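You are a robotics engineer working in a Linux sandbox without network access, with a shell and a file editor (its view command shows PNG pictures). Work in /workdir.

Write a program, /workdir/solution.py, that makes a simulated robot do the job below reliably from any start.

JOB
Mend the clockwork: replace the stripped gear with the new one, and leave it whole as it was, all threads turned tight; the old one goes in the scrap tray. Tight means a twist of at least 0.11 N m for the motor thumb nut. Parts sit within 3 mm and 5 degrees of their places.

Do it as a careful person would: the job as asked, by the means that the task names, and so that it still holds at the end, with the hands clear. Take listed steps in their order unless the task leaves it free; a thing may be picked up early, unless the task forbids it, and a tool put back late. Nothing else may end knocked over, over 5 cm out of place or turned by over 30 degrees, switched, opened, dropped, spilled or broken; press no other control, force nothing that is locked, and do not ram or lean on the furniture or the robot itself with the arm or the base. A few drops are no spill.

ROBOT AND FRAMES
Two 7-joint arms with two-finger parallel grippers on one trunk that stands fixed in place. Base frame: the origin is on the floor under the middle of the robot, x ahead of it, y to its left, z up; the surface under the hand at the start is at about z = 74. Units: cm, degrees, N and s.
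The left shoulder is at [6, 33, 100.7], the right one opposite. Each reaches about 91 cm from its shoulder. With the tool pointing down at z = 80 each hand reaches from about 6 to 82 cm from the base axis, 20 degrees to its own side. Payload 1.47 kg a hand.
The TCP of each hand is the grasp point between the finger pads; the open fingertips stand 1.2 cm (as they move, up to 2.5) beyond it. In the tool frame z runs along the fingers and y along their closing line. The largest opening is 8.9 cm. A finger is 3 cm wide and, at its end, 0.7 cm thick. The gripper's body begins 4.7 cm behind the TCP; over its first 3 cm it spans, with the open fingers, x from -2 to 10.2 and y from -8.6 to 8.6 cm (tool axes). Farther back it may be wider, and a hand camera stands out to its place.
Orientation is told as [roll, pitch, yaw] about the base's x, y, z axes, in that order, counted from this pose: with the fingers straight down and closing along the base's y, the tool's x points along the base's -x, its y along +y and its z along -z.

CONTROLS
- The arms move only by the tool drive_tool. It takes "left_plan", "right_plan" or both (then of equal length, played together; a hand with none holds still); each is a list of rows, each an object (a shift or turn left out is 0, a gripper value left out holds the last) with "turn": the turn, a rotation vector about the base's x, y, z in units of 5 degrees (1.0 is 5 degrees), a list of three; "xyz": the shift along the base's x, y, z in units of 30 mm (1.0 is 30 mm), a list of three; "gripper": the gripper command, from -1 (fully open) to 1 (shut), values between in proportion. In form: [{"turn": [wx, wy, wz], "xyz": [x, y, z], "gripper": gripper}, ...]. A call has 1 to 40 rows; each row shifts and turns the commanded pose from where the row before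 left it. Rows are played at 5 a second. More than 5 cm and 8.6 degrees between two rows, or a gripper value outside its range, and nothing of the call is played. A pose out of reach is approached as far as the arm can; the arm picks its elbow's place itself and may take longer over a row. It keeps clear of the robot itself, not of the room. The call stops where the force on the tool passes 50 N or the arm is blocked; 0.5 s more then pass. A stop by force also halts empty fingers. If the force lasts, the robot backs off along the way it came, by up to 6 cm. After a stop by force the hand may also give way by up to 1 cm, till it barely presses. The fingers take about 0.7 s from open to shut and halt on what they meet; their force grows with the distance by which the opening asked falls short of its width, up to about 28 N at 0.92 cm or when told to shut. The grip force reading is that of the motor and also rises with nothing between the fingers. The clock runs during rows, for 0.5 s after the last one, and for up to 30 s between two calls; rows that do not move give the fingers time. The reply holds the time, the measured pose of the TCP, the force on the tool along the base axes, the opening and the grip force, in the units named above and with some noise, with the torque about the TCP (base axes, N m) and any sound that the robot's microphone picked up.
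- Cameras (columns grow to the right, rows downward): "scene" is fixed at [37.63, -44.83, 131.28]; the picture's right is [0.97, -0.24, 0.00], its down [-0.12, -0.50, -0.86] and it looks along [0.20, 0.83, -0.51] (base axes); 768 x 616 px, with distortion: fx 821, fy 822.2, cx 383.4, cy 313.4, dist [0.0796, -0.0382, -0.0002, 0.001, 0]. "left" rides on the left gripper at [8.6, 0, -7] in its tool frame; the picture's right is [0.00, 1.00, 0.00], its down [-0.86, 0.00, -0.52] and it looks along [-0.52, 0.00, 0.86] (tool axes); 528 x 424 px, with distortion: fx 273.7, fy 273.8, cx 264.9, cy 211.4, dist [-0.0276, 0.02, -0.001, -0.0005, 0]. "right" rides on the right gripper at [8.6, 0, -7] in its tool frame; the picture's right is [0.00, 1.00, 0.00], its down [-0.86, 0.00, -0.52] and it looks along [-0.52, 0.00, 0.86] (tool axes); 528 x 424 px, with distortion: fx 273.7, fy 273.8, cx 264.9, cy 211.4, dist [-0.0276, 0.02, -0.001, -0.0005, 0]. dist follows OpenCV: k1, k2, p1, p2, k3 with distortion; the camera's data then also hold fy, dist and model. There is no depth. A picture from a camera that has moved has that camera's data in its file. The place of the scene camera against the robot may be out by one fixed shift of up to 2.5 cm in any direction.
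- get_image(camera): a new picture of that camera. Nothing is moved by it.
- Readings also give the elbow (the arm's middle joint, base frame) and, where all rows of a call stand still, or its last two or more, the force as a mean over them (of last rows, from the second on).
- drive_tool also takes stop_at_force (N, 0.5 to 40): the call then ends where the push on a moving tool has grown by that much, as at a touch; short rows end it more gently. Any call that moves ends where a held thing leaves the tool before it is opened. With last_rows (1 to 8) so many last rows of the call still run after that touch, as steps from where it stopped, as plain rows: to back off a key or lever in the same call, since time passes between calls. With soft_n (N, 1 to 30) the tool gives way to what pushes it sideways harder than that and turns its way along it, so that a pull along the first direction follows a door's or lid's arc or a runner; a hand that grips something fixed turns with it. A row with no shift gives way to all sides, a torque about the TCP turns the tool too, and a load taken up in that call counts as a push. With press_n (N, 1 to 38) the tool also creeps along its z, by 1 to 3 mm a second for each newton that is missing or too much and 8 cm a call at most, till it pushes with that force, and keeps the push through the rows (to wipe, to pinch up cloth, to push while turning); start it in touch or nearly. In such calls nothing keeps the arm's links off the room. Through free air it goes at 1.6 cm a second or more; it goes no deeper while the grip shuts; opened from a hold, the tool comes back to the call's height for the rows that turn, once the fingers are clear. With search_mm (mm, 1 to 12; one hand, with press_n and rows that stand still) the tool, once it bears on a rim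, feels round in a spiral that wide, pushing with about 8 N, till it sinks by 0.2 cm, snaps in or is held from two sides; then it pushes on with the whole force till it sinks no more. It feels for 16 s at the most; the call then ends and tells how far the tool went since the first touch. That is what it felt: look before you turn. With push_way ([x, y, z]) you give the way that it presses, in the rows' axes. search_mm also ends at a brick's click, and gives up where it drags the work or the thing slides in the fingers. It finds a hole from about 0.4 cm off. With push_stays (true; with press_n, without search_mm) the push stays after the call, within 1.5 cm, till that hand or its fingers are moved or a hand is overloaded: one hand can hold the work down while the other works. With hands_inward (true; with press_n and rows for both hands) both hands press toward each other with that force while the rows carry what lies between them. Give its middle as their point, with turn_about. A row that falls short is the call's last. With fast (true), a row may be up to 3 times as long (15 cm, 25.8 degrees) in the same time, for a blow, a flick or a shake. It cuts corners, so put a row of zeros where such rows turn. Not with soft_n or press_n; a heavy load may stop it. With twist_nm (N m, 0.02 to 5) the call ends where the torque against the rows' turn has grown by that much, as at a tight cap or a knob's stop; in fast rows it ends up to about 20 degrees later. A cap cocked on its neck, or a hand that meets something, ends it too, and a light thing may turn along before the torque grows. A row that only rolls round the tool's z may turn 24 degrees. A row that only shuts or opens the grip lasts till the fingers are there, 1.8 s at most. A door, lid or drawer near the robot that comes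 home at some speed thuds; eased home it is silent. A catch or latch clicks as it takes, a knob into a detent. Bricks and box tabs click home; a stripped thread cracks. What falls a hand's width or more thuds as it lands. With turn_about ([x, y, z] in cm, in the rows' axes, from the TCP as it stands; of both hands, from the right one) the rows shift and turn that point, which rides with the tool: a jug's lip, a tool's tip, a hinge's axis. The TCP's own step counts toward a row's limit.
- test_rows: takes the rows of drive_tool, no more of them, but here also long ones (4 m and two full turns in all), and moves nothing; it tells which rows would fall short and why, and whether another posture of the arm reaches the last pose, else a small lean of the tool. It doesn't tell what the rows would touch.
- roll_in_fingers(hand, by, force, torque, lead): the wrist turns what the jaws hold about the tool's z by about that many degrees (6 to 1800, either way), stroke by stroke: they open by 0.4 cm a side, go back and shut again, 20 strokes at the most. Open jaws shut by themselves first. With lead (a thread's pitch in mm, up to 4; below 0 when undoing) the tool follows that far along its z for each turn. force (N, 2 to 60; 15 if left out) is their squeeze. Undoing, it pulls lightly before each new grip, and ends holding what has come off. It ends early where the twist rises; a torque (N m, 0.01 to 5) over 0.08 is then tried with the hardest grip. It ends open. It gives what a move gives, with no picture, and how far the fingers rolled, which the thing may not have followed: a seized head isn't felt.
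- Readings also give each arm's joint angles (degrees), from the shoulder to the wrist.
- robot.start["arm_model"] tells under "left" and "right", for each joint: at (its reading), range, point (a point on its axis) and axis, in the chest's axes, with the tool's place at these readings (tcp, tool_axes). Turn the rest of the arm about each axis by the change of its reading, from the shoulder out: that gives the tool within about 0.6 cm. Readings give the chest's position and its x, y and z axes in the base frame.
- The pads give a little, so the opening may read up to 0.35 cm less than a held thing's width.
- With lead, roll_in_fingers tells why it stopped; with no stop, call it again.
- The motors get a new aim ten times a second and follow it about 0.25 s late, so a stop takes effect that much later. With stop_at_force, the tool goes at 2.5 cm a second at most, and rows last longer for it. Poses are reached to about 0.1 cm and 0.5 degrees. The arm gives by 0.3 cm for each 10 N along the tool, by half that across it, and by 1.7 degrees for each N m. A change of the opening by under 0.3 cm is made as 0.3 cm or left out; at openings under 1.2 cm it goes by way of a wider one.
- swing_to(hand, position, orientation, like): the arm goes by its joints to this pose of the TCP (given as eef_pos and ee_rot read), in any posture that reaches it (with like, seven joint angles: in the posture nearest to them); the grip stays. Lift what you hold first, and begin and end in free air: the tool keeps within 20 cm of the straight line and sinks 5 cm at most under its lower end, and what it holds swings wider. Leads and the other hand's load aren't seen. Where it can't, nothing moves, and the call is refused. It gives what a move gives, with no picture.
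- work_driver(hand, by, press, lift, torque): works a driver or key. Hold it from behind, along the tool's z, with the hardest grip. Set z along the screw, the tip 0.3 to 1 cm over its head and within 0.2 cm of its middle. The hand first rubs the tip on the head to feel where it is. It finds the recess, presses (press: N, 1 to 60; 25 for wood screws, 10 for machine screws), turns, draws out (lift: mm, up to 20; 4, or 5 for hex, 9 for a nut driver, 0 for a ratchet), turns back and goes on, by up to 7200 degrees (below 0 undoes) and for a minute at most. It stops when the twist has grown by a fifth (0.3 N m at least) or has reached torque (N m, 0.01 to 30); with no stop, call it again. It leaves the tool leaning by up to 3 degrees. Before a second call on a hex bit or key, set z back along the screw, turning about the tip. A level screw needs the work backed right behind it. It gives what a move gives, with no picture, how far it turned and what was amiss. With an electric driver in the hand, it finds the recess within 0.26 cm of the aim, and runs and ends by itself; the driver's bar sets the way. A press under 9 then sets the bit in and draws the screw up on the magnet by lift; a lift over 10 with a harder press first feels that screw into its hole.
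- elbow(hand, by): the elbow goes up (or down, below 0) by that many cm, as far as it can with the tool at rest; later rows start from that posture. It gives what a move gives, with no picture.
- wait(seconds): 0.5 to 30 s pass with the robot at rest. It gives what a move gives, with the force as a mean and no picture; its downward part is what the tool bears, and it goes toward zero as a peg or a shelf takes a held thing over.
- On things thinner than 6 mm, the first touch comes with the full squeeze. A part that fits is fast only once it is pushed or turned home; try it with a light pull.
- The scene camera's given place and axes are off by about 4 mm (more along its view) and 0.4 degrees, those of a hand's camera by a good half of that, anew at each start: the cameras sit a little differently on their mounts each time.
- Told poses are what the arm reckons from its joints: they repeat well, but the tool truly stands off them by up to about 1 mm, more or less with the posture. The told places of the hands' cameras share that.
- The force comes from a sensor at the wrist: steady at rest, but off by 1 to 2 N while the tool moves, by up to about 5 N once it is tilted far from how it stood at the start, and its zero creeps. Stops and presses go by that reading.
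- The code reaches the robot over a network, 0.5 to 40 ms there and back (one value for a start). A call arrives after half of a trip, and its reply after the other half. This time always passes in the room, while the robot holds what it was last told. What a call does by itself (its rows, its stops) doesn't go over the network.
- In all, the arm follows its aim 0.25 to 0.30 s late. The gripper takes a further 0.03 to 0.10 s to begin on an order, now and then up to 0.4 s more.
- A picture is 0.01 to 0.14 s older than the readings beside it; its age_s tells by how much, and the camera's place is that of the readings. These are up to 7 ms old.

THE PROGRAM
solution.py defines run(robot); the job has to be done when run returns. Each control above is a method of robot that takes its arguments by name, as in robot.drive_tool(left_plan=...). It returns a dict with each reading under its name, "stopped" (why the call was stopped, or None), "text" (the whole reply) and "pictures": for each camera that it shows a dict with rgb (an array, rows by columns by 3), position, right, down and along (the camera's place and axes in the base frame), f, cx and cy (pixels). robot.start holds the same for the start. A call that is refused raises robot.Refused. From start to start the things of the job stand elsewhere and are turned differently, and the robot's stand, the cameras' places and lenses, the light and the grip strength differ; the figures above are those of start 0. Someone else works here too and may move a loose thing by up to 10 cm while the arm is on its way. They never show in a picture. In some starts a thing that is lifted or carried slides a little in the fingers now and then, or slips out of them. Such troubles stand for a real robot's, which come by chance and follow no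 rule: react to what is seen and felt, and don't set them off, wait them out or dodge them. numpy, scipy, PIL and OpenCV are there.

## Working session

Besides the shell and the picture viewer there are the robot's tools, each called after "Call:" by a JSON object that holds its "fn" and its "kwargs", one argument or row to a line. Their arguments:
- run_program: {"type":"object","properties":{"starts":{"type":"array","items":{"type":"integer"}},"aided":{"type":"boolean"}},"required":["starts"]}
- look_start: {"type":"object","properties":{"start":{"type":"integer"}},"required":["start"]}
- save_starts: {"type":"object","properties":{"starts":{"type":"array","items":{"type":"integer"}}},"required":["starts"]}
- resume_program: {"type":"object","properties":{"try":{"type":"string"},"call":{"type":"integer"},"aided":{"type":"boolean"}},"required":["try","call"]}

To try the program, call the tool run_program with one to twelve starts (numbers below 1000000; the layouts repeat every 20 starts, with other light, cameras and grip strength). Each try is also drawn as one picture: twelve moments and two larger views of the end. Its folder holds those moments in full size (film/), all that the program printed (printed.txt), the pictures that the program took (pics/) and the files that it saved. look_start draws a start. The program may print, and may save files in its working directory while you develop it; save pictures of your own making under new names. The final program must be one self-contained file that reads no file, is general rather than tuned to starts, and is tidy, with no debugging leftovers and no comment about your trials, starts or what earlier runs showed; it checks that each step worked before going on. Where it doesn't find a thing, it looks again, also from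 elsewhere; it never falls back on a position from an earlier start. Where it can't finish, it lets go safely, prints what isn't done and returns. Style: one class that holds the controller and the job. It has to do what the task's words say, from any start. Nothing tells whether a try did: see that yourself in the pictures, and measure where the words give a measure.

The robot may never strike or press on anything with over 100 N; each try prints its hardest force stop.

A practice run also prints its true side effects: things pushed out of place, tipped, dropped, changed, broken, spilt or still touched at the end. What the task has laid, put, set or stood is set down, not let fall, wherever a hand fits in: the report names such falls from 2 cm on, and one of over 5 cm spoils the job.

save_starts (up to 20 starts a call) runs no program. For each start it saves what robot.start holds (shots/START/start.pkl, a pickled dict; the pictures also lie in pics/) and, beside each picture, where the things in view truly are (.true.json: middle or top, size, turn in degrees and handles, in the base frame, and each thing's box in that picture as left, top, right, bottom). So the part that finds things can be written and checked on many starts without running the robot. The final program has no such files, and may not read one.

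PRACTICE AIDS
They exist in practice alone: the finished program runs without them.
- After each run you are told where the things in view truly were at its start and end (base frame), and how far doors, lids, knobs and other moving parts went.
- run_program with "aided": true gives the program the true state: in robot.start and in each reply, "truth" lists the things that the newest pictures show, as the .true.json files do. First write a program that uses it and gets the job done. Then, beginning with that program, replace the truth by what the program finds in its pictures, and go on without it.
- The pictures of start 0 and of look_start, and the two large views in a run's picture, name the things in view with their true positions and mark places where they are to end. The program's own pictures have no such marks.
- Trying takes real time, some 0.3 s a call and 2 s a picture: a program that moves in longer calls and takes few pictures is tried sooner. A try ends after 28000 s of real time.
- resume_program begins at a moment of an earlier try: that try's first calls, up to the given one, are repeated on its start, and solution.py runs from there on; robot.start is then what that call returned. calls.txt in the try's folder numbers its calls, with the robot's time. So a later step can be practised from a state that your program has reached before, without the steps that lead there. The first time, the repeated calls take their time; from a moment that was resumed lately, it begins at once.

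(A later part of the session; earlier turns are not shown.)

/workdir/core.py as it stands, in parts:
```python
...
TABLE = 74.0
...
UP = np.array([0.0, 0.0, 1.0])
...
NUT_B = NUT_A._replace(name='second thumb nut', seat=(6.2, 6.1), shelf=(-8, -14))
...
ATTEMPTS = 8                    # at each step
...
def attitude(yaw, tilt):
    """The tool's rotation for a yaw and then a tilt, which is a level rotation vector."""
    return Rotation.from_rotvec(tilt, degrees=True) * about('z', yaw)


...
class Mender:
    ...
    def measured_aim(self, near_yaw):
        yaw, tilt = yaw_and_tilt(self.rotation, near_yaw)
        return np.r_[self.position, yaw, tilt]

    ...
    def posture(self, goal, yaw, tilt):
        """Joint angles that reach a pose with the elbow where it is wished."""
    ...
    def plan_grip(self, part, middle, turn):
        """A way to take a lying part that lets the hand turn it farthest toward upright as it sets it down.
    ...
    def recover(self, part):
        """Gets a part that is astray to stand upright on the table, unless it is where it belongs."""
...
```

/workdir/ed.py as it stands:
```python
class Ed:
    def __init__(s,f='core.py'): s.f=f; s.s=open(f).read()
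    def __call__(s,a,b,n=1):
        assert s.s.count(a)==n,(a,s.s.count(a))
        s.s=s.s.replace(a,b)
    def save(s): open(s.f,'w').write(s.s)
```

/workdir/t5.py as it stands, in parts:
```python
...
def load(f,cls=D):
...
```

Call:
{"fn": "resume_program", "kwargs": {
  "try": "023_start9",
  "call": 176,
  "aided": true
}}

```text
start 9: the program ran to its end; ended at 307 s after 9 calls; force stops 0; side effects: motor cover is still touched; picture: runs/025_start9/film.png
truly, at the start (base frame, cm): red spring barrel middle [49.1, 14.2, 77.5], turned -90.0 degrees; steel double gear middle [45.3, 14.2, 78.5], turned -90.0 degrees; new gear middle [50.8, 24.4, 75.1], turned 167.0 degrees; green governor middle [45.3, 8.3, 79.0], turned -90.0 degrees; yellow motor cover middle [45.3, 11.6, 79.6], turned -90.0 degrees; motor winder middle [49.1, 14.2, 80.5], turned -90.0 degrees; motor thumb nut middle [45.3, 17.8, 80.8], turned -90.0 degrees; motor thumb nut middle [45.3, 5.4, 80.8], turned -90.0 degrees; stripped gear middle [45.3, 11.2, 78.8], turned -90.0 degrees; scrap tray top [39.8, 35.1, 74.4], turned 48.0 degrees; motor base middle [45.3, 11.6, 77.7], turned -90.0 degrees; clockwork leaflet middle [70.3, -1.5, 87.3], turned -90.0 degrees; red wheelset middle [52.3, -15.9, 76.6], turned -90.0 degrees; boiler collar middle [43.3, -14.5, 74.4], turned -90.0 degrees; green boiler middle [35.8, -17.7, 76.3], turned -90.0 degrees; red wheelset middle [52.3, -21.5, 76.6], turned -90.0 degrees
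truly, at the end (base frame, cm): red spring barrel middle [49.1, 14.2, 77.5], turned -90.0 degrees; steel double gear middle [45.3, 14.2, 78.5], turned -90.0 degrees; new gear middle [50.8, 24.4, 75.1], turned 167.0 degrees; green governor middle [45.3, 8.3, 79.0], turned -90.0 degrees; yellow motor cover middle [36.7, 10.6, 90.5], turned -90.0 degrees; motor winder middle [49.1, 14.2, 80.5], turned -90.0 degrees; motor thumb nut middle [37.3, -2.4, 74.6], turned 120.0 degrees; motor thumb nut middle [44.3, -2.4, 74.6], turned 134.0 degrees; stripped gear middle [45.3, 11.2, 78.8], turned -90.0 degrees; scrap tray top [39.8, 35.1, 74.4], turned 48.0 degrees; motor base middle [45.3, 11.6, 77.7], turned -90.0 degrees; steel whistle middle [27.8, -27.5, 75.2], turned -90.0 degrees; brass steam dome middle [35.8, -28.5, 75.0], turned -90.0 degrees; white lantern middle [34.8, -32.5, 75.1], turned -90.0 degrees; white lantern middle [27.8, -32.5, 75.1], turned -90.0 degrees; boiler collar middle [43.3, -14.5, 74.4], turned -90.0 degrees
[-92.2, 19.7, 132.3, 137.5, -17.4, 57.3, 141.4] [9.61, 39.69, 129.5]
20 [-36. -36.  66. 136.  36.  66.  98.]
the posture was kept: it found no way there; nothing moved
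    [-92.2, 19.7, 132.3, 137.5, -17.4, 57.3, 141.4] [9.61, 39.69, 129.5] 300.6
24 [-27. -27.  60. 137.  27.  61. 106.]
the posture was kept: it found no way there; nothing moved
    [-92.2, 19.7, 132.3, 137.5, -17.4, 57.3, 141.4] [9.61, 39.69, 129.5] 300.6
28 [-12. -19.  46. 137.  17.  57. 114.]
the posture was kept: it found no way there; nothing moved
    [-92.2, 19.7, 132.3, 137.5, -17.4, 57.3, 141.4] [9.61, 39.69, 129.5] 300.6
32 [ 17. -14.  19. 138.   6.  55. 123.]
the posture was kept: it found no way there; nothing moved
    [-92.2, 19.7, 132.3, 137.5, -17.4, 57.3, 141.4] [9.61, 39.69, 129.5] 300.6
36 [ 59. -14. -21. 138.  -6.  55. 132.]
the posture was kept: it found no way there; nothing moved
    [-92.2, 19.7, 132.3, 137.5, -17.4, 57.3, 141.4] [9.61, 39.69, 129.5] 300.6
32 [ 17. -14.  19. 138.   6.  55. 123.]
the posture was kept: it found no way there; nothing moved
    [-92.2, 19.7, 132.3, 137.5, -17.4, 57.3, 141.4] [9.61, 39.69, 129.5] 300.6
28 [-12. -19.  46. 137.  17.  57. 114.]
    [-11.0, -19.0, 45.9, 137.5, 16.4, 57.0, 113.9] [0.71, 28.09, 129.61] 305.2
24 [-27. -27.  60. 137.  27.  61. 106.]
    [-26.5, -26.7, 59.2, 136.8, 26.6, 60.4, 105.6] [-1.62, 24.19, 128.11] 306.4
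20 [-36. -36.  66. 136.  36.  66.  98.]
    [-35.1, -34.7, 65.3, 135.9, 35.1, 64.8, 98.9] [-3.39, 20.52, 125.99] 307.4
```

```bash
cd /workdir && cp core.py core_v3.py && python3 - <<'E'
from ed import Ed
rep=Ed()
rep("RIGHT_PARK = np.array([32.0, -28.0, TABLE + 31])","RIGHT_PARK = np.array([30.0, -54.0, TABLE + 32])    # out of the way of the left wrist, however it leans")
rep('''        """Goes by the joints into a good posture at a pose in free air."""
        try:
            self.state = self.robot.swing_to(
                hand='left', position=list(goal), like=list(self.posture(goal, yaw, self.lean)),
                orientation=list(attitude(yaw, self.lean).as_euler('xyz', degrees=True)))
        except self.robot.Refused as refusal:
            print('the posture was kept:', refusal)
            return
        self.aim = self.measured_aim(yaw)
''','''        """Goes by the joints into a good posture at a pose in free air, if the robot finds a way there."""
        angles, like = attitude(yaw, self.lean).as_euler('xyz', degrees=True), self.posture(goal, yaw, self.lean)
        for _ in range(ATTEMPTS):
            with suppress(self.robot.Refused):
                self.state = self.robot.swing_to(hand='left', position=list(goal), orientation=list(angles),
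                                                 like=list(like))
                self.aim = self.measured_aim(yaw)
                return
''')
rep("from collections import namedtuple\n","from collections import namedtuple\nfrom contextlib import suppress\n")
rep("elif outward > 5 and (not self.held or self.elbow_room < 11):","elif outward > 3 and (not self.held or self.elbow_room < 11):")
rep('''# What stays on the motor: x, y, half sizes, lowest and highest height, and the colour if a part may be taken for it.
''','''# What stays on the motor: x, y, half sizes, lowest and highest height, and the colour if a part may be taken for it.
# Studs and axles are stouter than in life, so that they cannot pass between the points of the hand's model.
''')
rep('''    (0, -6.2, (0.25,), 6.0, 7.4, None), (0, 6.2, (0.25,), 6.0, 7.4, None),          # studs
    (0, -0.4, (0.45,), 1.9, 3.7, 'brass'), (0, -0.4, (0.2,), 3.7, 6.55, None),      # the gear's axle
    (0, -3.3, (0.4,), 1.9, 6.55, None),                                             # the governor's axle
''','''    (0, -6.2, (0.45,), 6.0, 7.4, None), (0, 6.2, (0.45,), 6.0, 7.4, None),          # studs
    (0, -0.4, (0.45,), 1.9, 3.7, 'brass'), (0, -0.4, (0.45,), 3.7, 6.55, None),     # the gear's axle
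    (0, -3.3, (0.45,), 1.9, 6.55, None),                                            # the governor's axle
''')
rep.save()
E
cat t5.py | head -50; cat t13.py; ls runs/023_start29/*circle* | sed -n '13,20p'
```

```text
import pickle,glob,numpy as np,cv2,sys,time
import core
from core import *
np.set_printoptions(precision=2,suppress=True,linewidth=200)
L=lambda f: pickle.load(open(f,'rb'))
class R: pass
class D(Mender):
    def note(s,*w): print('   >',*w)
P={p.name:p for p in (NUT_A,NUT_B,COVER,GOVERNOR,NEW_GEAR,OLD_GEAR,TRAY)}
def view(m,o):
    st,h=m.state,m.held; m.state=o['state']; m.held=P.get(o['held'])
    v=m.develop(o['pictures']['left']); v['hand']=m.hand_mask(v); m.state,m.held=st,h
    if m.mount.any(): m.map_table(v,False)
    return v
def load(f,cls=D):
    o=L(f); r=R(); st=int(f.split('start')[1].split('/')[0])
    r.start=dict(o['state'],arm_model=L('shots/%d/start.pkl'%(st%20))['arm_model']); m=cls(r); m.mount=o['mount']; m.motor=o['motor']; m.aim=o['aim']; m.held=P.get(o['held'])
    m.free,m.bare=(np.unpackbits(o.get(k,o['free']))[:m.free.size].reshape(m.free.shape)>0 for k in ('free','bare')); m.places={P[k]:v for k,v in o['places'].items()}
    m.fitted={P[k] for k in o.get('fitted',[])}; m.astray={P[k]:v for k,v in o.get('astray',{}).items()}; m.setbacks=o.get('setbacks',0)
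    if o.get('grip'): w,mi,q=o['grip']; m.grip=Grip(w,mi,Rotation.from_quat(q))
    if m.mount.any() and m.bare.sum()>3000: m.find_edges()
    return o,m,view(m,o)
from t5 import *
import re
from multiprocessing import Pool
NAMES={NUT_A:'thumb nut',NUT_B:'thumb nut',COVER:'cover',GOVERNOR:'governor',NEW_GEAR:'new gear',OLD_GEAR:'stripped'}
class Q(Mender):
    def note(s,*w):
        if w[0]=='fits': s.fits=w[1]
def groups(d):
    fs=sorted(glob.glob(d+'/*circle*.pkl')); out=[]; cur=[]
    log=open(d+'/log.txt').read().split('\n')
    for l in log:
        k=re.match(r'#\d+ PIC (\d+) circle',l)
        if k: cur.append(glob.glob(d+'/%03d_*'%int(k.group(1)))[0])
        elif '> scan' in l and cur: last=cur; cur=[]
        elif '> fits' in l and (not out or out[-1]!=last): out.append(last)
    return out
def one(a):
    files,name,fitted=a
    o,m,v=load(files[-1],Q); part=P[name] if name else list(m.astray)[0]
    if fitted is not None: m.fitted={P[k] for k in fitted}; m.places.pop(part,None)
    os_=[L(f) for f in files]; views=[view(m,x) for x in os_]
    site=np.mean([x['state']['left_eef_pos'] for x in os_],0)[:2]
    s,g=m.scan(views,part,site,[]); t=time.process_time(); a,mid,turn=m.fit_outline(views,part,g); t=time.process_time()-t
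    if part==COVER: mid,turn=m.refine_cover(views,mid,turn)
    ts=[t for x in os_ for t in x['truth'] if NAMES[part] in t['name'] and 'centre' in t]
    tt=min(ts,key=lambda t:np.linalg.norm(np.array(t['centre'])-mid)) if ts else None
    up=turn.apply(UP); tilt=np.degrees(np.arccos(np.clip(up[2],-1,1))); c=mid+up*(part.top/2-part.bulk)
    low=(mid+turn.apply(hull(part)))[:,2].min()
    other=[f for f in m.fits if abs(f[1]-tilt)>30][:1]
    return '%s %s n%d scan %.2f agr %.2f c %s tilt %3d low %.2f | %s err %s | %s %s %.1fs'%(files[0][5:20],part.name[:6],len(files),s,a,c,tilt,low,tt and tt['tilt'],tt and (c-tt['centre']),m.fits[0],other,t)
if __name__=='__main__':
    jobs=[]
    for d in sys.argv[1:]:
        d,_,sl=d.partition(':'); g=groups(d)
        jobs+=[(x,None,None) for x in (g[::int(sl)] if sl else g)]
    jobs+=[(sorted(glob.glob('runs/014_start20/*.pkl'))[7:10],'governor',[]),(sorted(glob.glob('runs/012_start24/*.pkl'))[19:23],'governor',['new gear'])]
    with Pool(4) as p:
        for r in p.imap(one,jobs): print(r)
runs/023_start29/045_circle-locate-recover.pkl
runs/023_start29/046_circle-locate-recover.pkl
runs/023_start29/047_circle-locate-recover.pkl
runs/023_start29/048_circle-locate-recover.pkl
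runs/023_start29/049_circle-locate-recover.pkl
runs/023_start29/050_circle-locate-recover.pkl
runs/023_start29/051_circle-locate-recover.pkl
runs/023_start29/052_circle-locate-recover.pkl
```

```bash
cd /workdir && python3 - <<'E'
from t5 import *
o,m,v=load('runs/023_start29/048_circle-locate-recover.pkl')
for sb in (0,1,2,3,4):
    m.setbacks=sb
    m.plan_grip(NUT_B,np.array([44.515,15.459,80.81]),Rotation.align_vectors([[-0.054,0.059,0.997]],[UP])[0])
E
sed -i 's/^SEED=1/SEED=2/' dev/inject.py; python3 mk.py dev/inject.py
```

```text
   > plan 0.47 (np.float64(-77.73491262346113), array([-13.16,  -5.23,  -0.  ])) [-1.1   0.    0.35] -10 [-0. -0.  1.]
   > plan 0.47 (np.float64(-77.73491262346113), array([-13.16,  -5.23,  -0.  ])) [-1.1   0.    0.35] -10 [-0. -0.  1.]
   > plan 0.51 (np.float64(-77.83702078837268), array([-18.05,  -6.28,   0.  ])) [-1.1   0.    0.35] -15 [-0. -0.  1.]
   > plan 0.48 (np.float64(-257.7349126234612), array([-13.16,  -5.23,   0.  ])) [1.1  0.   0.35] 10 [-0. -0.  1.]
   > plan 0.48 (np.float64(-77.73491262346113), array([-13.16,  -5.23,  -0.  ])) [-1.1   0.    0.35] -10 [-0. -0.  1.]
```

Call:
{"fn": "run_program", "kwargs": {
  "starts": [56,5,6,7,8,10,11,12,13,18,29,9],
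  "aided": true
}}

```text
start 56: the program ran to its end; ended at 739 s after 449 calls; force stops 0; side effects: none; picture: runs/026_start56/film.png
truly, at the start (base frame, cm): red spring barrel middle [49.1, 14.2, 77.5], turned -90.0 degrees; steel double gear middle [45.3, 14.2, 78.5], turned -90.0 degrees; new gear middle [49.3, 24.8, 75.1], turned -139.0 degrees; green governor middle [45.3, 8.3, 79.0], turned -90.0 degrees; yellow motor cover middle [45.3, 11.6, 79.6], turned -90.0 degrees; motor winder middle [49.1, 14.2, 80.5], turned -90.0 degrees; motor thumb nut middle [45.3, 17.8, 80.8], turned -90.0 degrees; motor thumb nut middle [45.3, 5.4, 80.8], turned -90.0 degrees; stripped gear middle [45.3, 11.2, 78.8], turned -90.0 degrees; scrap tray top [34.6, 28.1, 74.4], turned -80.0 degrees; red wheelset middle [52.3, -15.9, 76.6], turned -90.0 degrees; boiler collar middle [43.3, -14.5, 74.4], turned -90.0 degrees; scrap tray middle [34.6, 28.1, 75.1], turned -80.0 degrees; green boiler middle [35.8, -17.7, 76.3], turned -90.0 degrees; red wheelset middle [52.3, -21.5, 76.6], turned -90.0 degrees; motor base middle [45.3, 11.6, 77.7], turned -90.0 degrees
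truly, at the end (base frame, cm): red spring barrel middle [49.0, 14.2, 77.5], turned -90.0 degrees; steel double gear middle [45.2, 14.2, 78.5], turned -90.0 degrees; new gear middle [45.2, 11.2, 78.8], turned -138.0 degrees; green governor middle [45.2, 8.3, 79.0], turned -91.0 degrees; yellow motor cover middle [45.3, 11.6, 79.6], turned -90.0 degrees; motor winder middle [49.0, 14.2, 80.5], turned -90.0 degrees; motor thumb nut middle [45.2, 17.8, 80.8], turned 120.0 degrees; motor thumb nut middle [45.3, 5.4, 80.8], turned 123.0 degrees; stripped gear middle [34.7, 28.3, 75.5], turned -96.0 degrees; scrap tray top [34.6, 28.1, 74.4], turned -80.0 degrees; scrap tray middle [34.6, 28.1, 75.1], turned -80.0 degrees; motor base middle [45.2, 11.6, 77.7], turned -90.0 degrees; engine frame middle [30.3, -46.5, 78.5], turned -90.0 degrees; roof screw middle [34.8, -63.9, 75.2], turned -90.0 degrees; roof screw middle [34.8, -67.1, 75.2], turned -90.0 degrees; screw stand middle [34.8, -65.5, 74.5], turned -90.0 degrees
the first thumb nut slipped out of the fingers
INJECT cover at [ 0.  -1.2  9.7] 
the cover slipped out of the fingers
INJECT governor at [ 0.  -3.3 12.5] 
the governor slipped out of the fingers
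INJECT new gear at [ 0.  -0.4 12.5] refit
the new gear slipped out of the fingers
The clockwork is mended.

start 5: the program ran to its end; ended at 1082 s after 617 calls; force stops 0; side effects: none; picture: runs/026_start5/film.png
truly, at the start (base frame, cm): red spring barrel middle [59.1, 14.2, 77.5], turned -90.0 degrees; steel double gear middle [55.3, 14.2, 78.5], turned -90.0 degrees; new gear middle [36.8, 25.2, 75.1], turned -147.0 degrees; yellow motor cover middle [55.3, 11.6, 79.6], turned -90.0 degrees; motor winder middle [59.1, 14.2, 80.5], turned -90.0 degrees; motor thumb nut middle [55.3, 17.8, 80.8], turned -90.0 degrees; motor thumb nut middle [55.3, 5.4, 80.8], turned -90.0 degrees; stripped gear middle [55.3, 11.2, 78.8], turned -90.0 degrees; scrap tray top [62.5, 30.8, 74.4], turned -150.0 degrees; green boiler middle [45.8, -17.7, 76.3], turned -90.0 degrees; red buffer beam middle [37.8, -14.0, 74.5], turned -90.0 degrees; boiler collar middle [53.3, -14.5, 74.4], turned -90.0 degrees; boiler collar middle [53.3, -20.7, 74.4], turned -90.0 degrees; red buffer beam middle [37.8, -20.5, 74.5], turned -90.0 degrees; red wheelset middle [62.3, -15.9, 76.6], turned -90.0 degrees; red wheelset middle [62.3, -21.5, 76.6], turned -90.0 degrees
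truly, at the end (base frame, cm): red spring barrel middle [59.1, 14.2, 77.5], turned -90.0 degrees; steel double gear middle [55.3, 14.2, 78.5], turned -90.0 degrees; new gear middle [55.3, 11.3, 78.8], turned -147.0 degrees; green governor middle [55.3, 8.4, 79.0], turned -154.0 degrees; yellow motor cover middle [55.2, 11.7, 79.6], turned -90.0 degrees; motor winder middle [59.0, 14.3, 80.5], turned -90.0 degrees; motor thumb nut middle [51.6, 1.5, 75.0], turned 83.0 degrees; motor thumb nut middle [55.3, 5.5, 80.8], turned 124.0 degrees; stripped gear middle [62.7, 31.0, 75.5], turned -91.0 degrees; scrap tray top [62.5, 30.8, 74.4], turned -150.0 degrees; motor base middle [55.3, 11.7, 77.7], turned -90.0 degrees; boiler collar middle [53.3, -14.5, 74.4], turned -90.0 degrees; red wheelset middle [62.3, -15.9, 76.6], turned -90.0 degrees; green boiler middle [45.8, -17.7, 76.3], turned -90.0 degrees; red buffer beam middle [37.8, -14.0, 74.5], turned -90.0 degrees; boiler collar middle [53.3, -20.7, 74.4], turned -90.0 degrees
INJECT cover at [ 0.  -1.2  8.5] 
the cover slipped out of the fingers
the governor slipped out of the fingers
the governor slipped out of the fingers
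the cover slipped out of the fingers
INJECT first thumb nut at [ 0.  -6.1 12.5] refit
the first thumb nut slipped out of the fingers
INJECT second thumb nut at [-6.2 -9.9 12.5] refit
the second thumb nut slipped out of the fingers
the fingers met something on their way to the second thumb nut
the fingers met something on their way to the second thumb nut
the fingers met something on their way to the second thumb nut
the fingers met something on their way to the second thumb nut
the fingers met something on their way to the second thumb nut
the fingers met something on their way to the second thumb nut
the fingers met something on their way to the second thumb nut
Not done: tighten the second thumb nut; see the stripped gear in the tray

start 6: the program ran to its end; ended at 921 s after 538 calls; force stops 0; side effects: none; picture: runs/026_start6/film.png
truly, at the start (base frame, cm): red spring barrel middle [59.1, 14.2, 77.5], turned -90.0 degrees; steel double gear middle [55.3, 14.2, 78.5], turned -90.0 degrees; new gear middle [57.7, 30.4, 75.1], turned 137.0 degrees; yellow motor cover middle [55.3, 11.6, 79.6], turned -90.0 degrees; motor winder middle [59.1, 14.2, 80.5], turned -90.0 degrees; motor thumb nut middle [55.3, 17.8, 80.8], turned -90.0 degrees; motor thumb nut middle [55.3, 5.4, 80.8], turned -90.0 degrees; stripped gear middle [55.3, 11.2, 78.8], turned -90.0 degrees; scrap tray top [45.5, 27.4, 74.4], turned 28.0 degrees; green boiler middle [45.8, -17.7, 76.3], turned -90.0 degrees; boiler collar middle [53.3, -14.5, 74.4], turned -90.0 degrees; red buffer beam middle [37.8, -14.0, 74.5], turned -90.0 degrees; motor base middle [55.3, 11.6, 77.7], turned -90.0 degrees; red wheelset middle [62.3, -15.9, 76.6], turned -90.0 degrees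; scrap tray middle [45.5, 27.4, 75.1], turned 28.0 degrees; boiler collar middle [53.3, -20.7, 74.4], turned -90.0 degrees
truly, at the end (base frame, cm): red spring barrel middle [59.1, 14.2, 77.5], turned -89.0 degrees; steel double gear middle [55.3, 14.1, 78.5], turned -89.0 degrees; new gear middle [55.4, 11.1, 78.8], turned 138.0 degrees; yellow motor cover middle [55.4, 11.6, 79.6], turned -89.0 degrees; motor winder middle [59.2, 14.2, 80.5], turned -89.0 degrees; motor thumb nut middle [55.3, 17.8, 80.8], turned -132.0 degrees; stripped gear middle [45.5, 27.6, 75.5], turned -94.0 degrees; scrap tray top [45.5, 27.4, 74.4], turned 28.0 degrees; scrap tray middle [45.5, 27.4, 75.1], turned 28.0 degrees; motor base middle [55.4, 11.6, 77.7], turned -89.0 degrees; engine frame middle [40.3, -46.5, 78.5], turned -90.0 degrees; roof screw middle [44.8, -63.9, 75.2], turned -90.0 degrees; roof screw middle [44.8, -67.1, 75.2], turned -90.0 degrees; screw stand middle [44.8, -65.5, 74.5], turned -90.0 degrees; clockwork leaflet middle [80.1, 15.1, 87.3], turned -93.0 degrees; white lantern middle [37.8, -32.5, 75.1], turned -90.0 degrees
INJECT first thumb nut at [ 0.  -6.2 10.6] 
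the first thumb nut slipped out of the fingers
INJECT second thumb nut at [-3.3 -2.1 12.5] 
the second thumb nut slipped out of the fingers
the second thumb nut slipped out of the fingers
the cover slipped out of the fingers
the cover has shifted in the fingers
INJECT first thumb nut at [ 0.  -6.1 12.5] refit
the first thumb nut slipped out of the fingers
The clockwork is mended.

start 7: the program ran to its end; ended at 1094 s after 652 calls; force stops 0; side effects: none; picture: runs/026_start7/film.png
truly, at the start (base frame, cm): red spring barrel middle [59.1, 14.2, 77.5], turned -90.0 degrees; steel double gear middle [55.3, 14.2, 78.5], turned -90.0 degrees; new gear middle [51.0, 35.8, 75.1], turned 123.0 degrees; yellow motor cover middle [55.3, 11.6, 79.6], turned -90.0 degrees; motor winder middle [59.1, 14.2, 80.5], turned -90.0 degrees; motor thumb nut middle [55.3, 17.8, 80.8], turned -90.0 degrees; motor thumb nut middle [55.3, 5.4, 80.8], turned -90.0 degrees; stripped gear middle [55.3, 11.2, 78.8], turned -90.0 degrees; scrap tray top [41.8, 27.0, 74.4], turned -90.0 degrees; scrap tray middle [41.8, 27.0, 75.1], turned -90.0 degrees; motor base middle [55.3, 11.6, 77.7], turned -90.0 degrees; green boiler middle [45.8, -17.7, 76.3], turned -90.0 degrees; boiler collar middle [53.3, -14.5, 74.4], turned -90.0 degrees; red buffer beam middle [37.8, -14.0, 74.5], turned -90.0 degrees; red wheelset middle [62.3, -15.9, 76.6], turned -90.0 degrees; boiler collar middle [53.3, -20.7, 74.4], turned -90.0 degrees
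truly, at the end (base frame, cm): red spring barrel middle [59.2, 14.2, 77.5], turned -90.0 degrees; steel double gear middle [55.4, 14.2, 78.5], turned -90.0 degrees; new gear middle [55.4, 11.2, 78.8], turned 160.0 degrees; yellow motor cover middle [55.4, 11.6, 79.6], turned -90.0 degrees; motor winder middle [59.2, 14.2, 80.5], turned -90.0 degrees; motor thumb nut middle [55.4, 17.8, 80.8], turned 101.0 degrees; motor thumb nut middle [55.3, 5.4, 80.8], turned 0.0 degrees; stripped gear middle [41.9, 27.1, 75.5], turned -90.0 degrees; scrap tray top [41.8, 27.0, 74.4], turned -90.0 degrees; scrap tray middle [41.8, 27.0, 75.1], turned -90.0 degrees; motor base middle [55.3, 11.6, 77.7], turned -90.0 degrees; engine frame middle [40.3, -46.5, 78.5], turned -90.0 degrees; roof screw middle [44.8, -63.9, 75.2], turned -90.0 degrees; roof screw middle [44.8, -67.1, 75.2], turned -90.0 degrees; screw stand middle [44.8, -65.5, 74.5], turned -90.0 degrees; white lantern middle [37.8, -32.5, 75.1], turned -90.0 degrees
INJECT new gear at [-4.3 24.2  5.2] refit
the new gear slipped out of the fingers
INJECT governor at [-9.4 -2.2 12.5] refit
the governor slipped out of the fingers
the jaws shut to 1.44 cm on the governor
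INJECT first thumb nut at [ -1.  -14.    4.3] refit
the first thumb nut slipped out of the fingers
the first thumb nut slipped out of the fingers
the first thumb nut slipped out of the fingers
The clockwork is mended.

start 8: the program ran to its end; ended at 859 s after 552 calls; force stops 0; side effects: none; picture: runs/026_start8/film.png
truly, at the start (base frame, cm): red spring barrel middle [69.1, 14.2, 77.5], turned -90.0 degrees; steel double gear middle [65.3, 14.2, 78.5], turned -90.0 degrees; new gear middle [61.8, 32.7, 75.1], turned -79.0 degrees; yellow motor cover middle [65.3, 11.6, 79.6], turned -90.0 degrees; motor winder middle [69.1, 14.2, 80.5], turned -90.0 degrees; motor thumb nut middle [65.3, 17.8, 80.8], turned -90.0 degrees; motor thumb nut middle [65.3, 5.4, 80.8], turned -90.0 degrees; stripped gear middle [65.3, 11.2, 78.8], turned -90.0 degrees; scrap tray top [51.8, 27.0, 74.4], turned -90.0 degrees; scrap tray middle [51.8, 27.0, 75.1], turned -90.0 degrees; red buffer beam middle [47.8, -14.0, 74.5], turned -90.0 degrees; red buffer beam middle [47.8, -20.5, 74.5], turned -90.0 degrees; green boiler middle [55.8, -17.7, 76.3], turned -90.0 degrees; steel whistle middle [47.8, -27.5, 75.2], turned -90.0 degrees; white lantern middle [47.8, -32.5, 75.1], turned -90.0 degrees; boiler collar middle [63.3, -14.5, 74.4], turned -90.0 degrees
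truly, at the end (base frame, cm): red spring barrel middle [69.1, 14.2, 77.5], turned -90.0 degrees; steel double gear middle [65.3, 14.2, 78.5], turned -90.0 degrees; new gear middle [65.3, 11.2, 78.8], turned -68.0 degrees; yellow motor cover middle [65.3, 11.6, 79.6], turned -90.0 degrees; motor winder middle [69.1, 14.2, 80.5], turned -90.0 degrees; motor thumb nut middle [65.3, 17.8, 80.8], turned 95.0 degrees; motor thumb nut middle [65.3, 5.4, 80.8], turned 111.0 degrees; stripped gear middle [52.0, 27.3, 75.5], turned -90.0 degrees; scrap tray top [51.8, 27.0, 74.4], turned -90.0 degrees; scrap tray middle [51.8, 27.0, 75.1], turned -90.0 degrees; motor base middle [65.3, 11.6, 77.7], turned -90.0 degrees; engine frame middle [50.3, -46.5, 78.5], turned -90.0 degrees; roof screw middle [54.8, -63.9, 75.2], turned -90.0 degrees; roof screw middle [54.8, -67.1, 75.2], turned -90.0 degrees; white lantern middle [47.8, -32.5, 75.1], turned -90.0 degrees; screw stand middle [54.8, -65.5, 74.5], turned -90.0 degrees
INJECT governor at [-0.1 -3.3 12.5] 
the governor slipped out of the fingers
INJECT new gear at [-3.5 21.1 10.1] refit
the new gear slipped out of the fingers
the motor could not be measured
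the motor could not be measured
the motor could not be measured
the motor could not be measured
the motor could not be measured
the motor could not be measured
the motor could not be measured
INJECT first thumb nut at [-0.  -6.2 11.1] refit
the first thumb nut slipped out of the fingers
The clockwork is mended.

start 10: the program ran to its end; ended at 789 s after 474 calls; force stops 0; side effects: none; picture: runs/026_start10/film.png
truly, at the start (base frame, cm): red spring barrel middle [69.1, 14.2, 77.5], turned -90.0 degrees; steel double gear middle [65.3, 14.2, 78.5], turned -90.0 degrees; new gear middle [70.2, -1.0, 75.1], turned 4.0 degrees; yellow motor cover middle [65.3, 11.6, 79.6], turned -90.0 degrees; motor winder middle [69.1, 14.2, 80.5], turned -90.0 degrees; motor thumb nut middle [65.3, 17.8, 80.8], turned -90.0 degrees; motor thumb nut middle [65.3, 5.4, 80.8], turned -90.0 degrees; stripped gear middle [65.3, 11.2, 78.8], turned -90.0 degrees; scrap tray top [55.8, 31.4, 74.4], turned 69.0 degrees; red buffer beam middle [47.8, -14.0, 74.5], turned -90.0 degrees; scrap tray middle [55.8, 31.4, 75.1], turned 69.0 degrees; red buffer beam middle [47.8, -20.5, 74.5], turned -90.0 degrees; green boiler middle [55.8, -17.7, 76.3], turned -90.0 degrees; steel whistle middle [47.8, -27.5, 75.2], turned -90.0 degrees; boiler collar middle [63.3, -14.5, 74.4], turned -90.0 degrees; motor base middle [65.3, 11.6, 77.7], turned -90.0 degrees
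truly, at the end (base frame, cm): red spring barrel middle [69.1, 14.2, 77.5], turned -90.0 degrees; steel double gear middle [65.2, 14.2, 78.5], turned -90.0 degrees; new gear middle [65.2, 11.2, 78.8], turned 146.0 degrees; yellow motor cover middle [65.3, 11.7, 79.6], turned -90.0 degrees; motor winder middle [69.0, 14.2, 80.5], turned -90.0 degrees; motor thumb nut middle [65.2, 17.8, 80.8], turned 96.0 degrees; motor thumb nut middle [65.2, 5.4, 80.8], turned 114.0 degrees; stripped gear middle [56.1, 31.6, 75.5], turned -84.0 degrees; scrap tray top [55.8, 31.4, 74.4], turned 69.0 degrees; scrap tray middle [55.8, 31.4, 75.1], turned 69.0 degrees; motor base middle [65.2, 11.6, 77.7], turned -90.0 degrees; engine frame middle [50.3, -46.5, 78.5], turned -90.0 degrees; roof screw middle [54.8, -63.9, 75.2], turned -90.0 degrees; roof screw middle [54.8, -67.1, 75.2], turned -90.0 degrees; white lantern middle [47.8, -32.5, 75.1], turned -90.0 degrees; screw stand middle [54.8, -65.5, 74.5], turned -90.0 degrees
INJECT cover at [-0.  -1.2  8.3] 
the cover slipped out of the fingers
INJECT stripped gear at [ 0.  -0.4  8.5] 
the stripped gear slipped out of the fingers
the new gear stands in an awkward place
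INJECT cover at [-14.3  -2.7  12.4] refit
the cover slipped out of the fingers
The clockwork is mended.

start 11: the program ran to its end; ended at 707 s after 423 calls; force stops 0; side effects: none; picture: runs/026_start11/film.png
truly, at the start (base frame, cm): red spring barrel middle [59.1, 19.2, 77.5], turned -90.0 degrees; steel double gear middle [55.3, 19.2, 78.5], turned -90.0 degrees; new gear middle [60.2, 34.5, 75.1], turned 115.0 degrees; green governor middle [55.3, 13.3, 79.0], turned -90.0 degrees; yellow motor cover middle [55.3, 16.6, 79.6], turned -90.0 degrees; motor winder middle [59.1, 19.2, 80.5], turned -90.0 degrees; motor thumb nut middle [55.3, 22.8, 80.8], turned -90.0 degrees; motor thumb nut middle [55.3, 10.4, 80.8], turned -90.0 degrees; stripped gear middle [55.3, 16.2, 78.8], turned -90.0 degrees; scrap tray top [41.8, 32.0, 74.4], turned -90.0 degrees; red wheelset middle [62.3, -10.9, 76.6], turned -90.0 degrees; boiler collar middle [53.3, -9.5, 74.4], turned -90.0 degrees; green boiler middle [45.8, -12.7, 76.3], turned -90.0 degrees; red wheelset middle [62.3, -16.5, 76.6], turned -90.0 degrees; motor base middle [55.3, 16.6, 77.7], turned -90.0 degrees; boiler collar middle [53.3, -15.7, 74.4], turned -90.0 degrees
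truly, at the end (base frame, cm): red spring barrel middle [59.0, 19.2, 77.5], turned -90.0 degrees; steel double gear middle [55.3, 19.2, 78.5], turned -90.0 degrees; new gear middle [55.2, 16.2, 78.8], turned 115.0 degrees; green governor middle [55.2, 13.3, 79.0], turned -91.0 degrees; yellow motor cover middle [46.1, 15.6, 74.5], turned -89.0 degrees; motor winder middle [59.0, 19.2, 80.5], turned -90.0 degrees; motor thumb nut middle [47.3, 2.5, 74.6], turned 109.0 degrees; motor thumb nut middle [54.3, 2.6, 74.6], turned 125.0 degrees; stripped gear middle [41.9, 32.3, 75.5], turned -90.0 degrees; scrap tray top [41.8, 32.0, 74.4], turned -90.0 degrees; motor base middle [55.2, 16.6, 77.7], turned -90.0 degrees; scrap tray middle [41.8, 32.0, 75.1], turned -90.0 degrees; boiler collar middle [53.3, -9.5, 74.4], turned -90.0 degrees; engine frame middle [40.3, -41.5, 78.5], turned -90.0 degrees; green boiler middle [45.8, -12.7, 76.3], turned -90.0 degrees; roof screw middle [44.8, -58.9, 75.2], turned -90.0 degrees
INJECT governor at [-0.1 -3.2  9.5] 
the governor slipped out of the fingers
INJECT governor at [-11.5  -2.    4.8] refit
the governor slipped out of the fingers
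INJECT cover at [-9.1 -2.3 12.5] refit
the cover slipped out of the fingers
the fingers met something on their way to the cover
the fingers met something on their way to the cover
the fingers met something on their way to the cover
the fingers met something on their way to the cover
the fingers met something on their way to the cover
the fingers met something on their way to the cover
the fingers met something on their way to the cover
Not done: fit the cover; tighten the first thumb nut; tighten the second thumb nut; see the stripped gear in the tray

start 12: the program ran to its end; ended at 686 s after 436 calls; force stops 0; side effects: none; picture: runs/026_start12/film.png
truly, at the start (base frame, cm): red spring barrel middle [49.1, 14.2, 77.5], turned -90.0 degrees; steel double gear middle [45.3, 14.2, 78.5], turned -90.0 degrees; new gear middle [49.7, 28.2, 75.1], turned 141.0 degrees; green governor middle [45.3, 8.3, 79.0], turned -90.0 degrees; yellow motor cover middle [45.3, 11.6, 79.6], turned -90.0 degrees; motor winder middle [49.1, 14.2, 80.5], turned -90.0 degrees; motor thumb nut middle [45.3, 17.8, 80.8], turned -90.0 degrees; motor thumb nut middle [45.3, 5.4, 80.8], turned -90.0 degrees; stripped gear middle [45.3, 11.2, 78.8], turned -90.0 degrees; scrap tray top [36.0, 31.0, 74.4], turned 162.0 degrees; motor base middle [45.3, 11.6, 77.7], turned -90.0 degrees; red wheelset middle [52.3, -15.9, 76.6], turned -90.0 degrees; boiler collar middle [43.3, -14.5, 74.4], turned -90.0 degrees; green boiler middle [35.8, -17.7, 76.3], turned -90.0 degrees; red wheelset middle [52.3, -21.5, 76.6], turned -90.0 degrees; boiler collar middle [43.3, -20.7, 74.4], turned -90.0 degrees
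truly, at the end (base frame, cm): red spring barrel middle [49.1, 14.2, 77.5], turned -90.0 degrees; steel double gear middle [45.3, 14.2, 78.5], turned -90.0 degrees; new gear middle [45.4, 11.2, 78.8], turned 148.0 degrees; green governor middle [45.3, 8.3, 79.0], turned -90.0 degrees; yellow motor cover middle [40.8, 11.1, 76.4], turned -89.0 degrees; motor winder middle [49.1, 14.2, 80.5], turned -90.0 degrees; motor thumb nut middle [37.4, -2.4, 74.6], turned 122.0 degrees; motor thumb nut middle [44.6, -0.1, 74.6], turned 145.0 degrees; stripped gear middle [36.3, 31.0, 75.5], turned -93.0 degrees; scrap tray top [36.0, 31.0, 74.4], turned 162.0 degrees; motor base middle [45.3, 11.6, 77.7], turned -90.0 degrees; scrap tray middle [36.0, 31.0, 75.1], turned 162.0 degrees; engine frame middle [30.3, -46.5, 78.5], turned -90.0 degrees; boiler collar middle [43.3, -14.5, 74.4], turned -90.0 degrees; roof screw middle [34.8, -63.9, 75.2], turned -90.0 degrees; roof screw middle [34.8, -67.1, 75.2], turned -90.0 degrees
INJECT first thumb nut at [ -0.7 -11.8  12.5] 
the first thumb nut slipped out of the fingers
the governor has shifted in the fingers
INJECT cover at [-4.5 -1.6 12.5] refit
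the cover slipped out of the fingers
the fingers met something on their way to the cover
the fingers met something on their way to the cover
the fingers met something on their way to the cover
the fingers met something on their way to the cover
the fingers met something on their way to the cover
the fingers met something on their way to the cover
the fingers met something on their way to the cover
Not done: fit the cover; tighten the first thumb nut; tighten the second thumb nut; see the stripped gear in the tray

start 13: the program ran to its end; ended at 739 s after 451 calls; force stops 0; side effects: none; picture: runs/026_start13/film.png
truly, at the start (base frame, cm): red spring barrel middle [49.1, 19.2, 77.5], turned -90.0 degrees; steel double gear middle [45.3, 19.2, 78.5], turned -90.0 degrees; new gear middle [30.8, 27.9, 75.1], turned 14.0 degrees; green governor middle [45.3, 13.3, 79.0], turned -90.0 degrees; yellow motor cover middle [45.3, 16.6, 79.6], turned -90.0 degrees; motor winder middle [49.1, 19.2, 80.5], turned -90.0 degrees; motor thumb nut middle [45.3, 22.8, 80.8], turned -90.0 degrees; motor thumb nut middle [45.3, 10.4, 80.8], turned -90.0 degrees; stripped gear middle [45.3, 16.2, 78.8], turned -90.0 degrees; scrap tray top [39.9, 40.1, 74.4], turned -7.0 degrees; red wheelset middle [52.3, -10.9, 76.6], turned -90.0 degrees; boiler collar middle [43.3, -9.5, 74.4], turned -90.0 degrees; red wheelset middle [52.3, -16.5, 76.6], turned -90.0 degrees; green boiler middle [35.8, -12.7, 76.3], turned -90.0 degrees; boiler collar middle [43.3, -15.7, 74.4], turned -90.0 degrees; motor base middle [45.3, 16.6, 77.7], turned -90.0 degrees
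truly, at the end (base frame, cm): red spring barrel middle [49.0, 19.3, 77.5], turned -90.0 degrees; steel double gear middle [45.2, 19.2, 78.5], turned -90.0 degrees; new gear middle [45.1, 16.3, 78.8], turned 15.0 degrees; yellow motor cover middle [45.2, 16.7, 79.6], turned -90.0 degrees; motor winder middle [48.9, 19.3, 80.5], turned -90.0 degrees; motor thumb nut middle [45.1, 22.9, 80.8], turned 98.0 degrees; motor thumb nut middle [45.1, 10.5, 80.8], turned 120.0 degrees; stripped gear middle [39.9, 40.0, 75.5], turned -141.0 degrees; scrap tray top [39.9, 40.1, 74.4], turned -7.0 degrees; scrap tray middle [39.9, 40.1, 75.1], turned -7.0 degrees; motor base middle [45.1, 16.7, 77.7], turned -90.0 degrees; engine frame middle [30.3, -41.5, 78.5], turned -90.0 degrees; roof screw middle [34.8, -58.9, 75.2], turned -90.0 degrees; roof screw middle [34.8, -62.1, 75.2], turned -90.0 degrees; screw stand middle [34.8, -60.5, 74.5], turned -90.0 degrees; green coal bunker middle [43.3, -59.5, 75.3], turned -90.0 degrees
INJECT cover at [-0.  -1.2  9.9] 
the cover slipped out of the fingers
INJECT stripped gear at [-0.  -0.4  7.9] 
the stripped gear slipped out of the fingers
INJECT governor at [-0.  -3.3 10.7] refit
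the governor slipped out of the fingers
The clockwork is mended.

start 18: the program ran to its end; ended at 819 s after 525 calls; force stops 0; side effects: none; picture: runs/026_start18/film.png
truly, at the start (base frame, cm): red spring barrel middle [59.1, 14.2, 77.5], turned -90.0 degrees; steel double gear middle [55.3, 14.2, 78.5], turned -90.0 degrees; new gear middle [57.8, 40.1, 75.1], turned -40.0 degrees; green governor middle [55.3, 8.3, 79.0], turned -90.0 degrees; yellow motor cover middle [55.3, 11.6, 79.6], turned -90.0 degrees; motor winder middle [59.1, 14.2, 80.5], turned -90.0 degrees; motor thumb nut middle [55.3, 17.8, 80.8], turned -90.0 degrees; motor thumb nut middle [55.3, 5.4, 80.8], turned -90.0 degrees; stripped gear middle [55.3, 11.2, 78.8], turned -90.0 degrees; scrap tray top [41.8, 27.0, 74.4], turned -90.0 degrees; motor base middle [55.3, 11.6, 77.7], turned -90.0 degrees; green boiler middle [45.8, -17.7, 76.3], turned -90.0 degrees; boiler collar middle [53.3, -14.5, 74.4], turned -90.0 degrees; scrap tray middle [41.8, 27.0, 75.1], turned -90.0 degrees; red buffer beam middle [37.8, -14.0, 74.5], turned -90.0 degrees; red wheelset middle [62.3, -15.9, 76.6], turned -90.0 degrees
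truly, at the end (base frame, cm): red spring barrel middle [59.1, 14.2, 77.5], turned -90.0 degrees; steel double gear middle [55.3, 14.2, 78.5], turned -90.0 degrees; new gear middle [55.2, 11.1, 78.8], turned 96.0 degrees; green governor middle [55.3, 8.2, 79.0], turned -84.0 degrees; yellow motor cover middle [36.7, 9.3, 74.5], turned -90.0 degrees; motor winder middle [59.0, 14.2, 80.5], turned -90.0 degrees; motor thumb nut middle [47.3, -2.5, 74.6], turned 116.0 degrees; motor thumb nut middle [54.3, -2.4, 74.6], turned 133.0 degrees; stripped gear middle [41.9, 27.2, 75.5], turned -76.0 degrees; scrap tray top [41.8, 27.0, 74.4], turned -90.0 degrees; scrap tray middle [41.8, 27.0, 75.1], turned -90.0 degrees; motor base middle [55.2, 11.6, 77.7], turned -90.0 degrees; engine frame middle [40.3, -46.5, 78.5], turned -90.0 degrees; red buffer beam middle [37.8, -14.0, 74.5], turned -90.0 degrees; green boiler middle [45.8, -17.7, 76.3], turned -90.0 degrees; roof screw middle [44.8, -63.9, 75.2], turned -90.0 degrees
INJECT first thumb nut at [ -1.  -14.    5.4] 
the first thumb nut slipped out of the fingers
the cover slipped out of the fingers
the governor slipped out of the fingers
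the stripped gear slipped out of the fingers
the cover has shifted in the fingers
the cover has shifted in the fingers
the cover has shifted in the fingers
the cover has shifted in the fingers
the cover has shifted in the fingers
the cover has shifted in the fingers
the cover has shifted in the fingers
the cover has shifted in the fingers
Not done: fit the cover; tighten the first thumb nut; tighten the second thumb nut; see the stripped gear in the tray

start 29: the program ran to its end; ended at 851 s after 526 calls; force stops 0; side effects: none; picture: runs/026_start29/film.png
truly, at the start (base frame, cm): red spring barrel middle [49.1, 14.2, 77.5], turned -90.0 degrees; steel double gear middle [45.3, 14.2, 78.5], turned -90.0 degrees; new gear middle [50.8, 24.4, 75.1], turned 167.0 degrees; green governor middle [45.3, 8.3, 79.0], turned -90.0 degrees; yellow motor cover middle [45.3, 11.6, 79.6], turned -90.0 degrees; motor winder middle [49.1, 14.2, 80.5], turned -90.0 degrees; motor thumb nut middle [45.3, 17.8, 80.8], turned -90.0 degrees; motor thumb nut middle [45.3, 5.4, 80.8], turned -90.0 degrees; stripped gear middle [45.3, 11.2, 78.8], turned -90.0 degrees; scrap tray top [39.8, 35.1, 74.4], turned 48.0 degrees; scrap tray middle [39.8, 35.1, 75.1], turned 48.0 degrees; motor base middle [45.3, 11.6, 77.7], turned -90.0 degrees; clockwork leaflet middle [70.3, -1.5, 87.3], turned -90.0 degrees; red wheelset middle [52.3, -15.9, 76.6], turned -90.0 degrees; boiler collar middle [43.3, -14.5, 74.4], turned -90.0 degrees; green boiler middle [35.8, -17.7, 76.3], turned -90.0 degrees
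truly, at the end (base frame, cm): red spring barrel middle [49.1, 14.2, 77.5], turned -90.0 degrees; steel double gear middle [45.3, 14.2, 78.5], turned -90.0 degrees; new gear middle [45.3, 11.2, 78.8], turned 149.0 degrees; yellow motor cover middle [45.3, 11.6, 79.6], turned -90.0 degrees; motor winder middle [49.1, 14.2, 80.5], turned -90.0 degrees; motor thumb nut middle [45.3, 17.8, 80.8], turned 112.0 degrees; motor thumb nut middle [45.3, 5.4, 80.8], turned 123.0 degrees; stripped gear middle [39.9, 35.2, 75.5], turned -87.0 degrees; scrap tray top [39.8, 35.1, 74.4], turned 48.0 degrees; scrap tray middle [39.8, 35.1, 75.1], turned 48.0 degrees; engine frame middle [30.3, -46.5, 78.5], turned -90.0 degrees; motor base middle [45.3, 11.6, 77.7], turned -90.0 degrees; roof screw middle [34.8, -63.9, 75.2], turned -90.0 degrees; roof screw middle [34.8, -67.1, 75.2], turned -90.0 degrees; screw stand middle [34.8, -65.5, 74.5], turned -90.0 degrees; green coal bunker middle [43.3, -64.5, 75.3], turned -90.0 degrees
INJECT governor at [-0.1 -3.3  8.9] 
the governor slipped out of the fingers
INJECT new gear at [ 5.4 12.8 12.5] refit
the new gear slipped out of the fingers
INJECT governor at [-4.1 -2.8 12.5] refit
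the governor slipped out of the fingers
the jaws shut to 2.6 cm on the cover
The clockwork is mended.

start 9: the program ran to its end; ended at 783 s after 469 calls; force stops 0; side effects: none; picture: runs/026_start9/film.png
truly, at the start (base frame, cm): red spring barrel middle [49.1, 14.2, 77.5], turned -90.0 degrees; steel double gear middle [45.3, 14.2, 78.5], turned -90.0 degrees; new gear middle [50.8, 24.4, 75.1], turned 167.0 degrees; green governor middle [45.3, 8.3, 79.0], turned -90.0 degrees; yellow motor cover middle [45.3, 11.6, 79.6], turned -90.0 degrees; motor winder middle [49.1, 14.2, 80.5], turned -90.0 degrees; motor thumb nut middle [45.3, 17.8, 80.8], turned -90.0 degrees; motor thumb nut middle [45.3, 5.4, 80.8], turned -90.0 degrees; stripped gear middle [45.3, 11.2, 78.8], turned -90.0 degrees; scrap tray top [39.8, 35.1, 74.4], turned 48.0 degrees; motor base middle [45.3, 11.6, 77.7], turned -90.0 degrees; clockwork leaflet middle [70.3, -1.5, 87.3], turned -90.0 degrees; red wheelset middle [52.3, -15.9, 76.6], turned -90.0 degrees; boiler collar middle [43.3, -14.5, 74.4], turned -90.0 degrees; green boiler middle [35.8, -17.7, 76.3], turned -90.0 degrees; red wheelset middle [52.3, -21.5, 76.6], turned -90.0 degrees
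truly, at the end (base frame, cm): steel double gear middle [45.2, 14.2, 78.5], turned -90.0 degrees; new gear middle [45.3, 11.3, 78.8], turned 166.0 degrees; yellow motor cover middle [45.3, 11.6, 79.6], turned -89.0 degrees; motor thumb nut middle [45.2, 17.9, 80.8], turned 111.0 degrees; stripped gear middle [39.9, 35.2, 75.5], turned -87.0 degrees; scrap tray top [39.8, 35.1, 74.4], turned 48.0 degrees; scrap tray middle [39.8, 35.1, 75.1], turned 48.0 degrees; engine frame middle [30.3, -46.5, 78.5], turned -90.0 degrees; motor base middle [45.3, 11.7, 77.7], turned -89.0 degrees; roof screw middle [34.8, -63.9, 75.2], turned -90.0 degrees; roof screw middle [34.8, -67.1, 75.2], turned -90.0 degrees; screw stand middle [34.8, -65.5, 74.5], turned -90.0 degrees; green coal bunker middle [43.3, -64.5, 75.3], turned -90.0 degrees; display track middle [46.3, -46.5, 75.3], turned -90.0 degrees; coal load middle [43.3, -71.0, 75.5], turned -90.0 degrees; white lantern middle [27.8, -32.5, 75.1], turned -90.0 degrees
INJECT governor at [ 0.  -3.4 10. ] 
the governor slipped out of the fingers
INJECT cover at [-18.5  -3.4  10.4] refit
the cover slipped out of the fingers
INJECT first thumb nut at [ -0.9 -14.1   4.3] refit
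the first thumb nut slipped out of the fingers
The clockwork is mended.
```

```bash
cd /workdir && d=runs/026_start18; grep -n "in hand\|cover fit\|calibration\|PIC.*offer\|spot cover" $d/log.txt | cut -c1-150 | tail -50; ls $d/*offer* | tail -8
```

```text
22:   > calibration [ 0.026  0.014 -0.306  0.08   0.257  0.02  55.281 11.576 -0.109] 0.029
158:   > cover fit [ 0.01 -0.01 -0.02 -0.07 -0.05  0.11]
191:   > cover fits [[ 37.812   9.092  74.118 166.728   0.323  -0.054]
305:#271 PIC 33 approach/offer/fit
307:#273 PIC 34 offer/fit/MAIN
308:   > in hand [-0.   -0.01  0.  ]
329:#290 PIC 37 approach/offer/fit
331:#292 PIC 38 offer/fit/MAIN
332:   > in hand [0.01 0.   0.  ]
346:   > spot cover 0.69 [ 38.23   9.69 168.  ]
355:#311 PIC 41 approach/offer/fit
357:#313 PIC 42 offer/fit/MAIN
358:   > in hand [-0.    0.55 -0.75  0.28  4.74  0.19]
375:   > spot cover 0.66 [  36.98    9.6  -180.  ]
385:#337 PIC 44 approach/offer/fit
387:#339 PIC 45 offer/fit/MAIN
388:   > in hand [-0.01  0.48 -0.73  0.18  4.8  -0.18]
405:   > spot cover 0.66 [  36.96    9.54 -180.  ]
415:#363 PIC 47 approach/offer/fit
417:#365 PIC 48 offer/fit/MAIN
418:   > in hand [-0.04  0.38 -0.46  0.43  6.26  0.36]
438:   > spot cover 0.67 [  36.95    9.67 -180.  ]
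452:#396 PIC 50 approach/offer/fit
454:#398 PIC 51 offer/fit/MAIN
455:   > in hand [-0.07  0.41 -0.46  0.37  6.56  0.47]
472:   > spot cover 0.67 [  36.95    9.12 -180.  ]
482:#422 PIC 53 approach/offer/fit
484:#424 PIC 54 offer/fit/MAIN
485:   > in hand [-0.05  0.3  -0.41  0.25  6.52 -0.18]
505:   > spot cover 0.66 [  36.99    9.67 -180.  ]
515:#451 PIC 56 approach/offer/fit
517:#453 PIC 57 offer/fit/MAIN
518:   > in hand [-0.05  0.32 -0.41  0.58  6.57  0.19]
538:   > spot cover 0.68 [  36.92    9.71 -180.  ]
552:#484 PIC 59 approach/offer/fit
554:#486 PIC 60 offer/fit/MAIN
555:   > in hand [-0.02  0.41 -0.46 -0.15  6.    0.71]
572:   > spot cover 0.66 [  37.      9.17 -180.  ]
582:#510 PIC 62 approach/offer/fit
584:#512 PIC 63 offer/fit/MAIN
585:   > in hand [-0.07  0.28 -0.41  0.64  6.67 -0.07]
runs/026_start18/053_approach-offer-fit.pkl
runs/026_start18/054_offer-fit-MAIN.pkl
runs/026_start18/056_approach-offer-fit.pkl
runs/026_start18/057_offer-fit-MAIN.pkl
runs/026_start18/059_approach-offer-fit.pkl
runs/026_start18/060_offer-fit-MAIN.pkl
runs/026_start18/062_approach-offer-fit.pkl
runs/026_start18/063_offer-fit-MAIN.pkl
```

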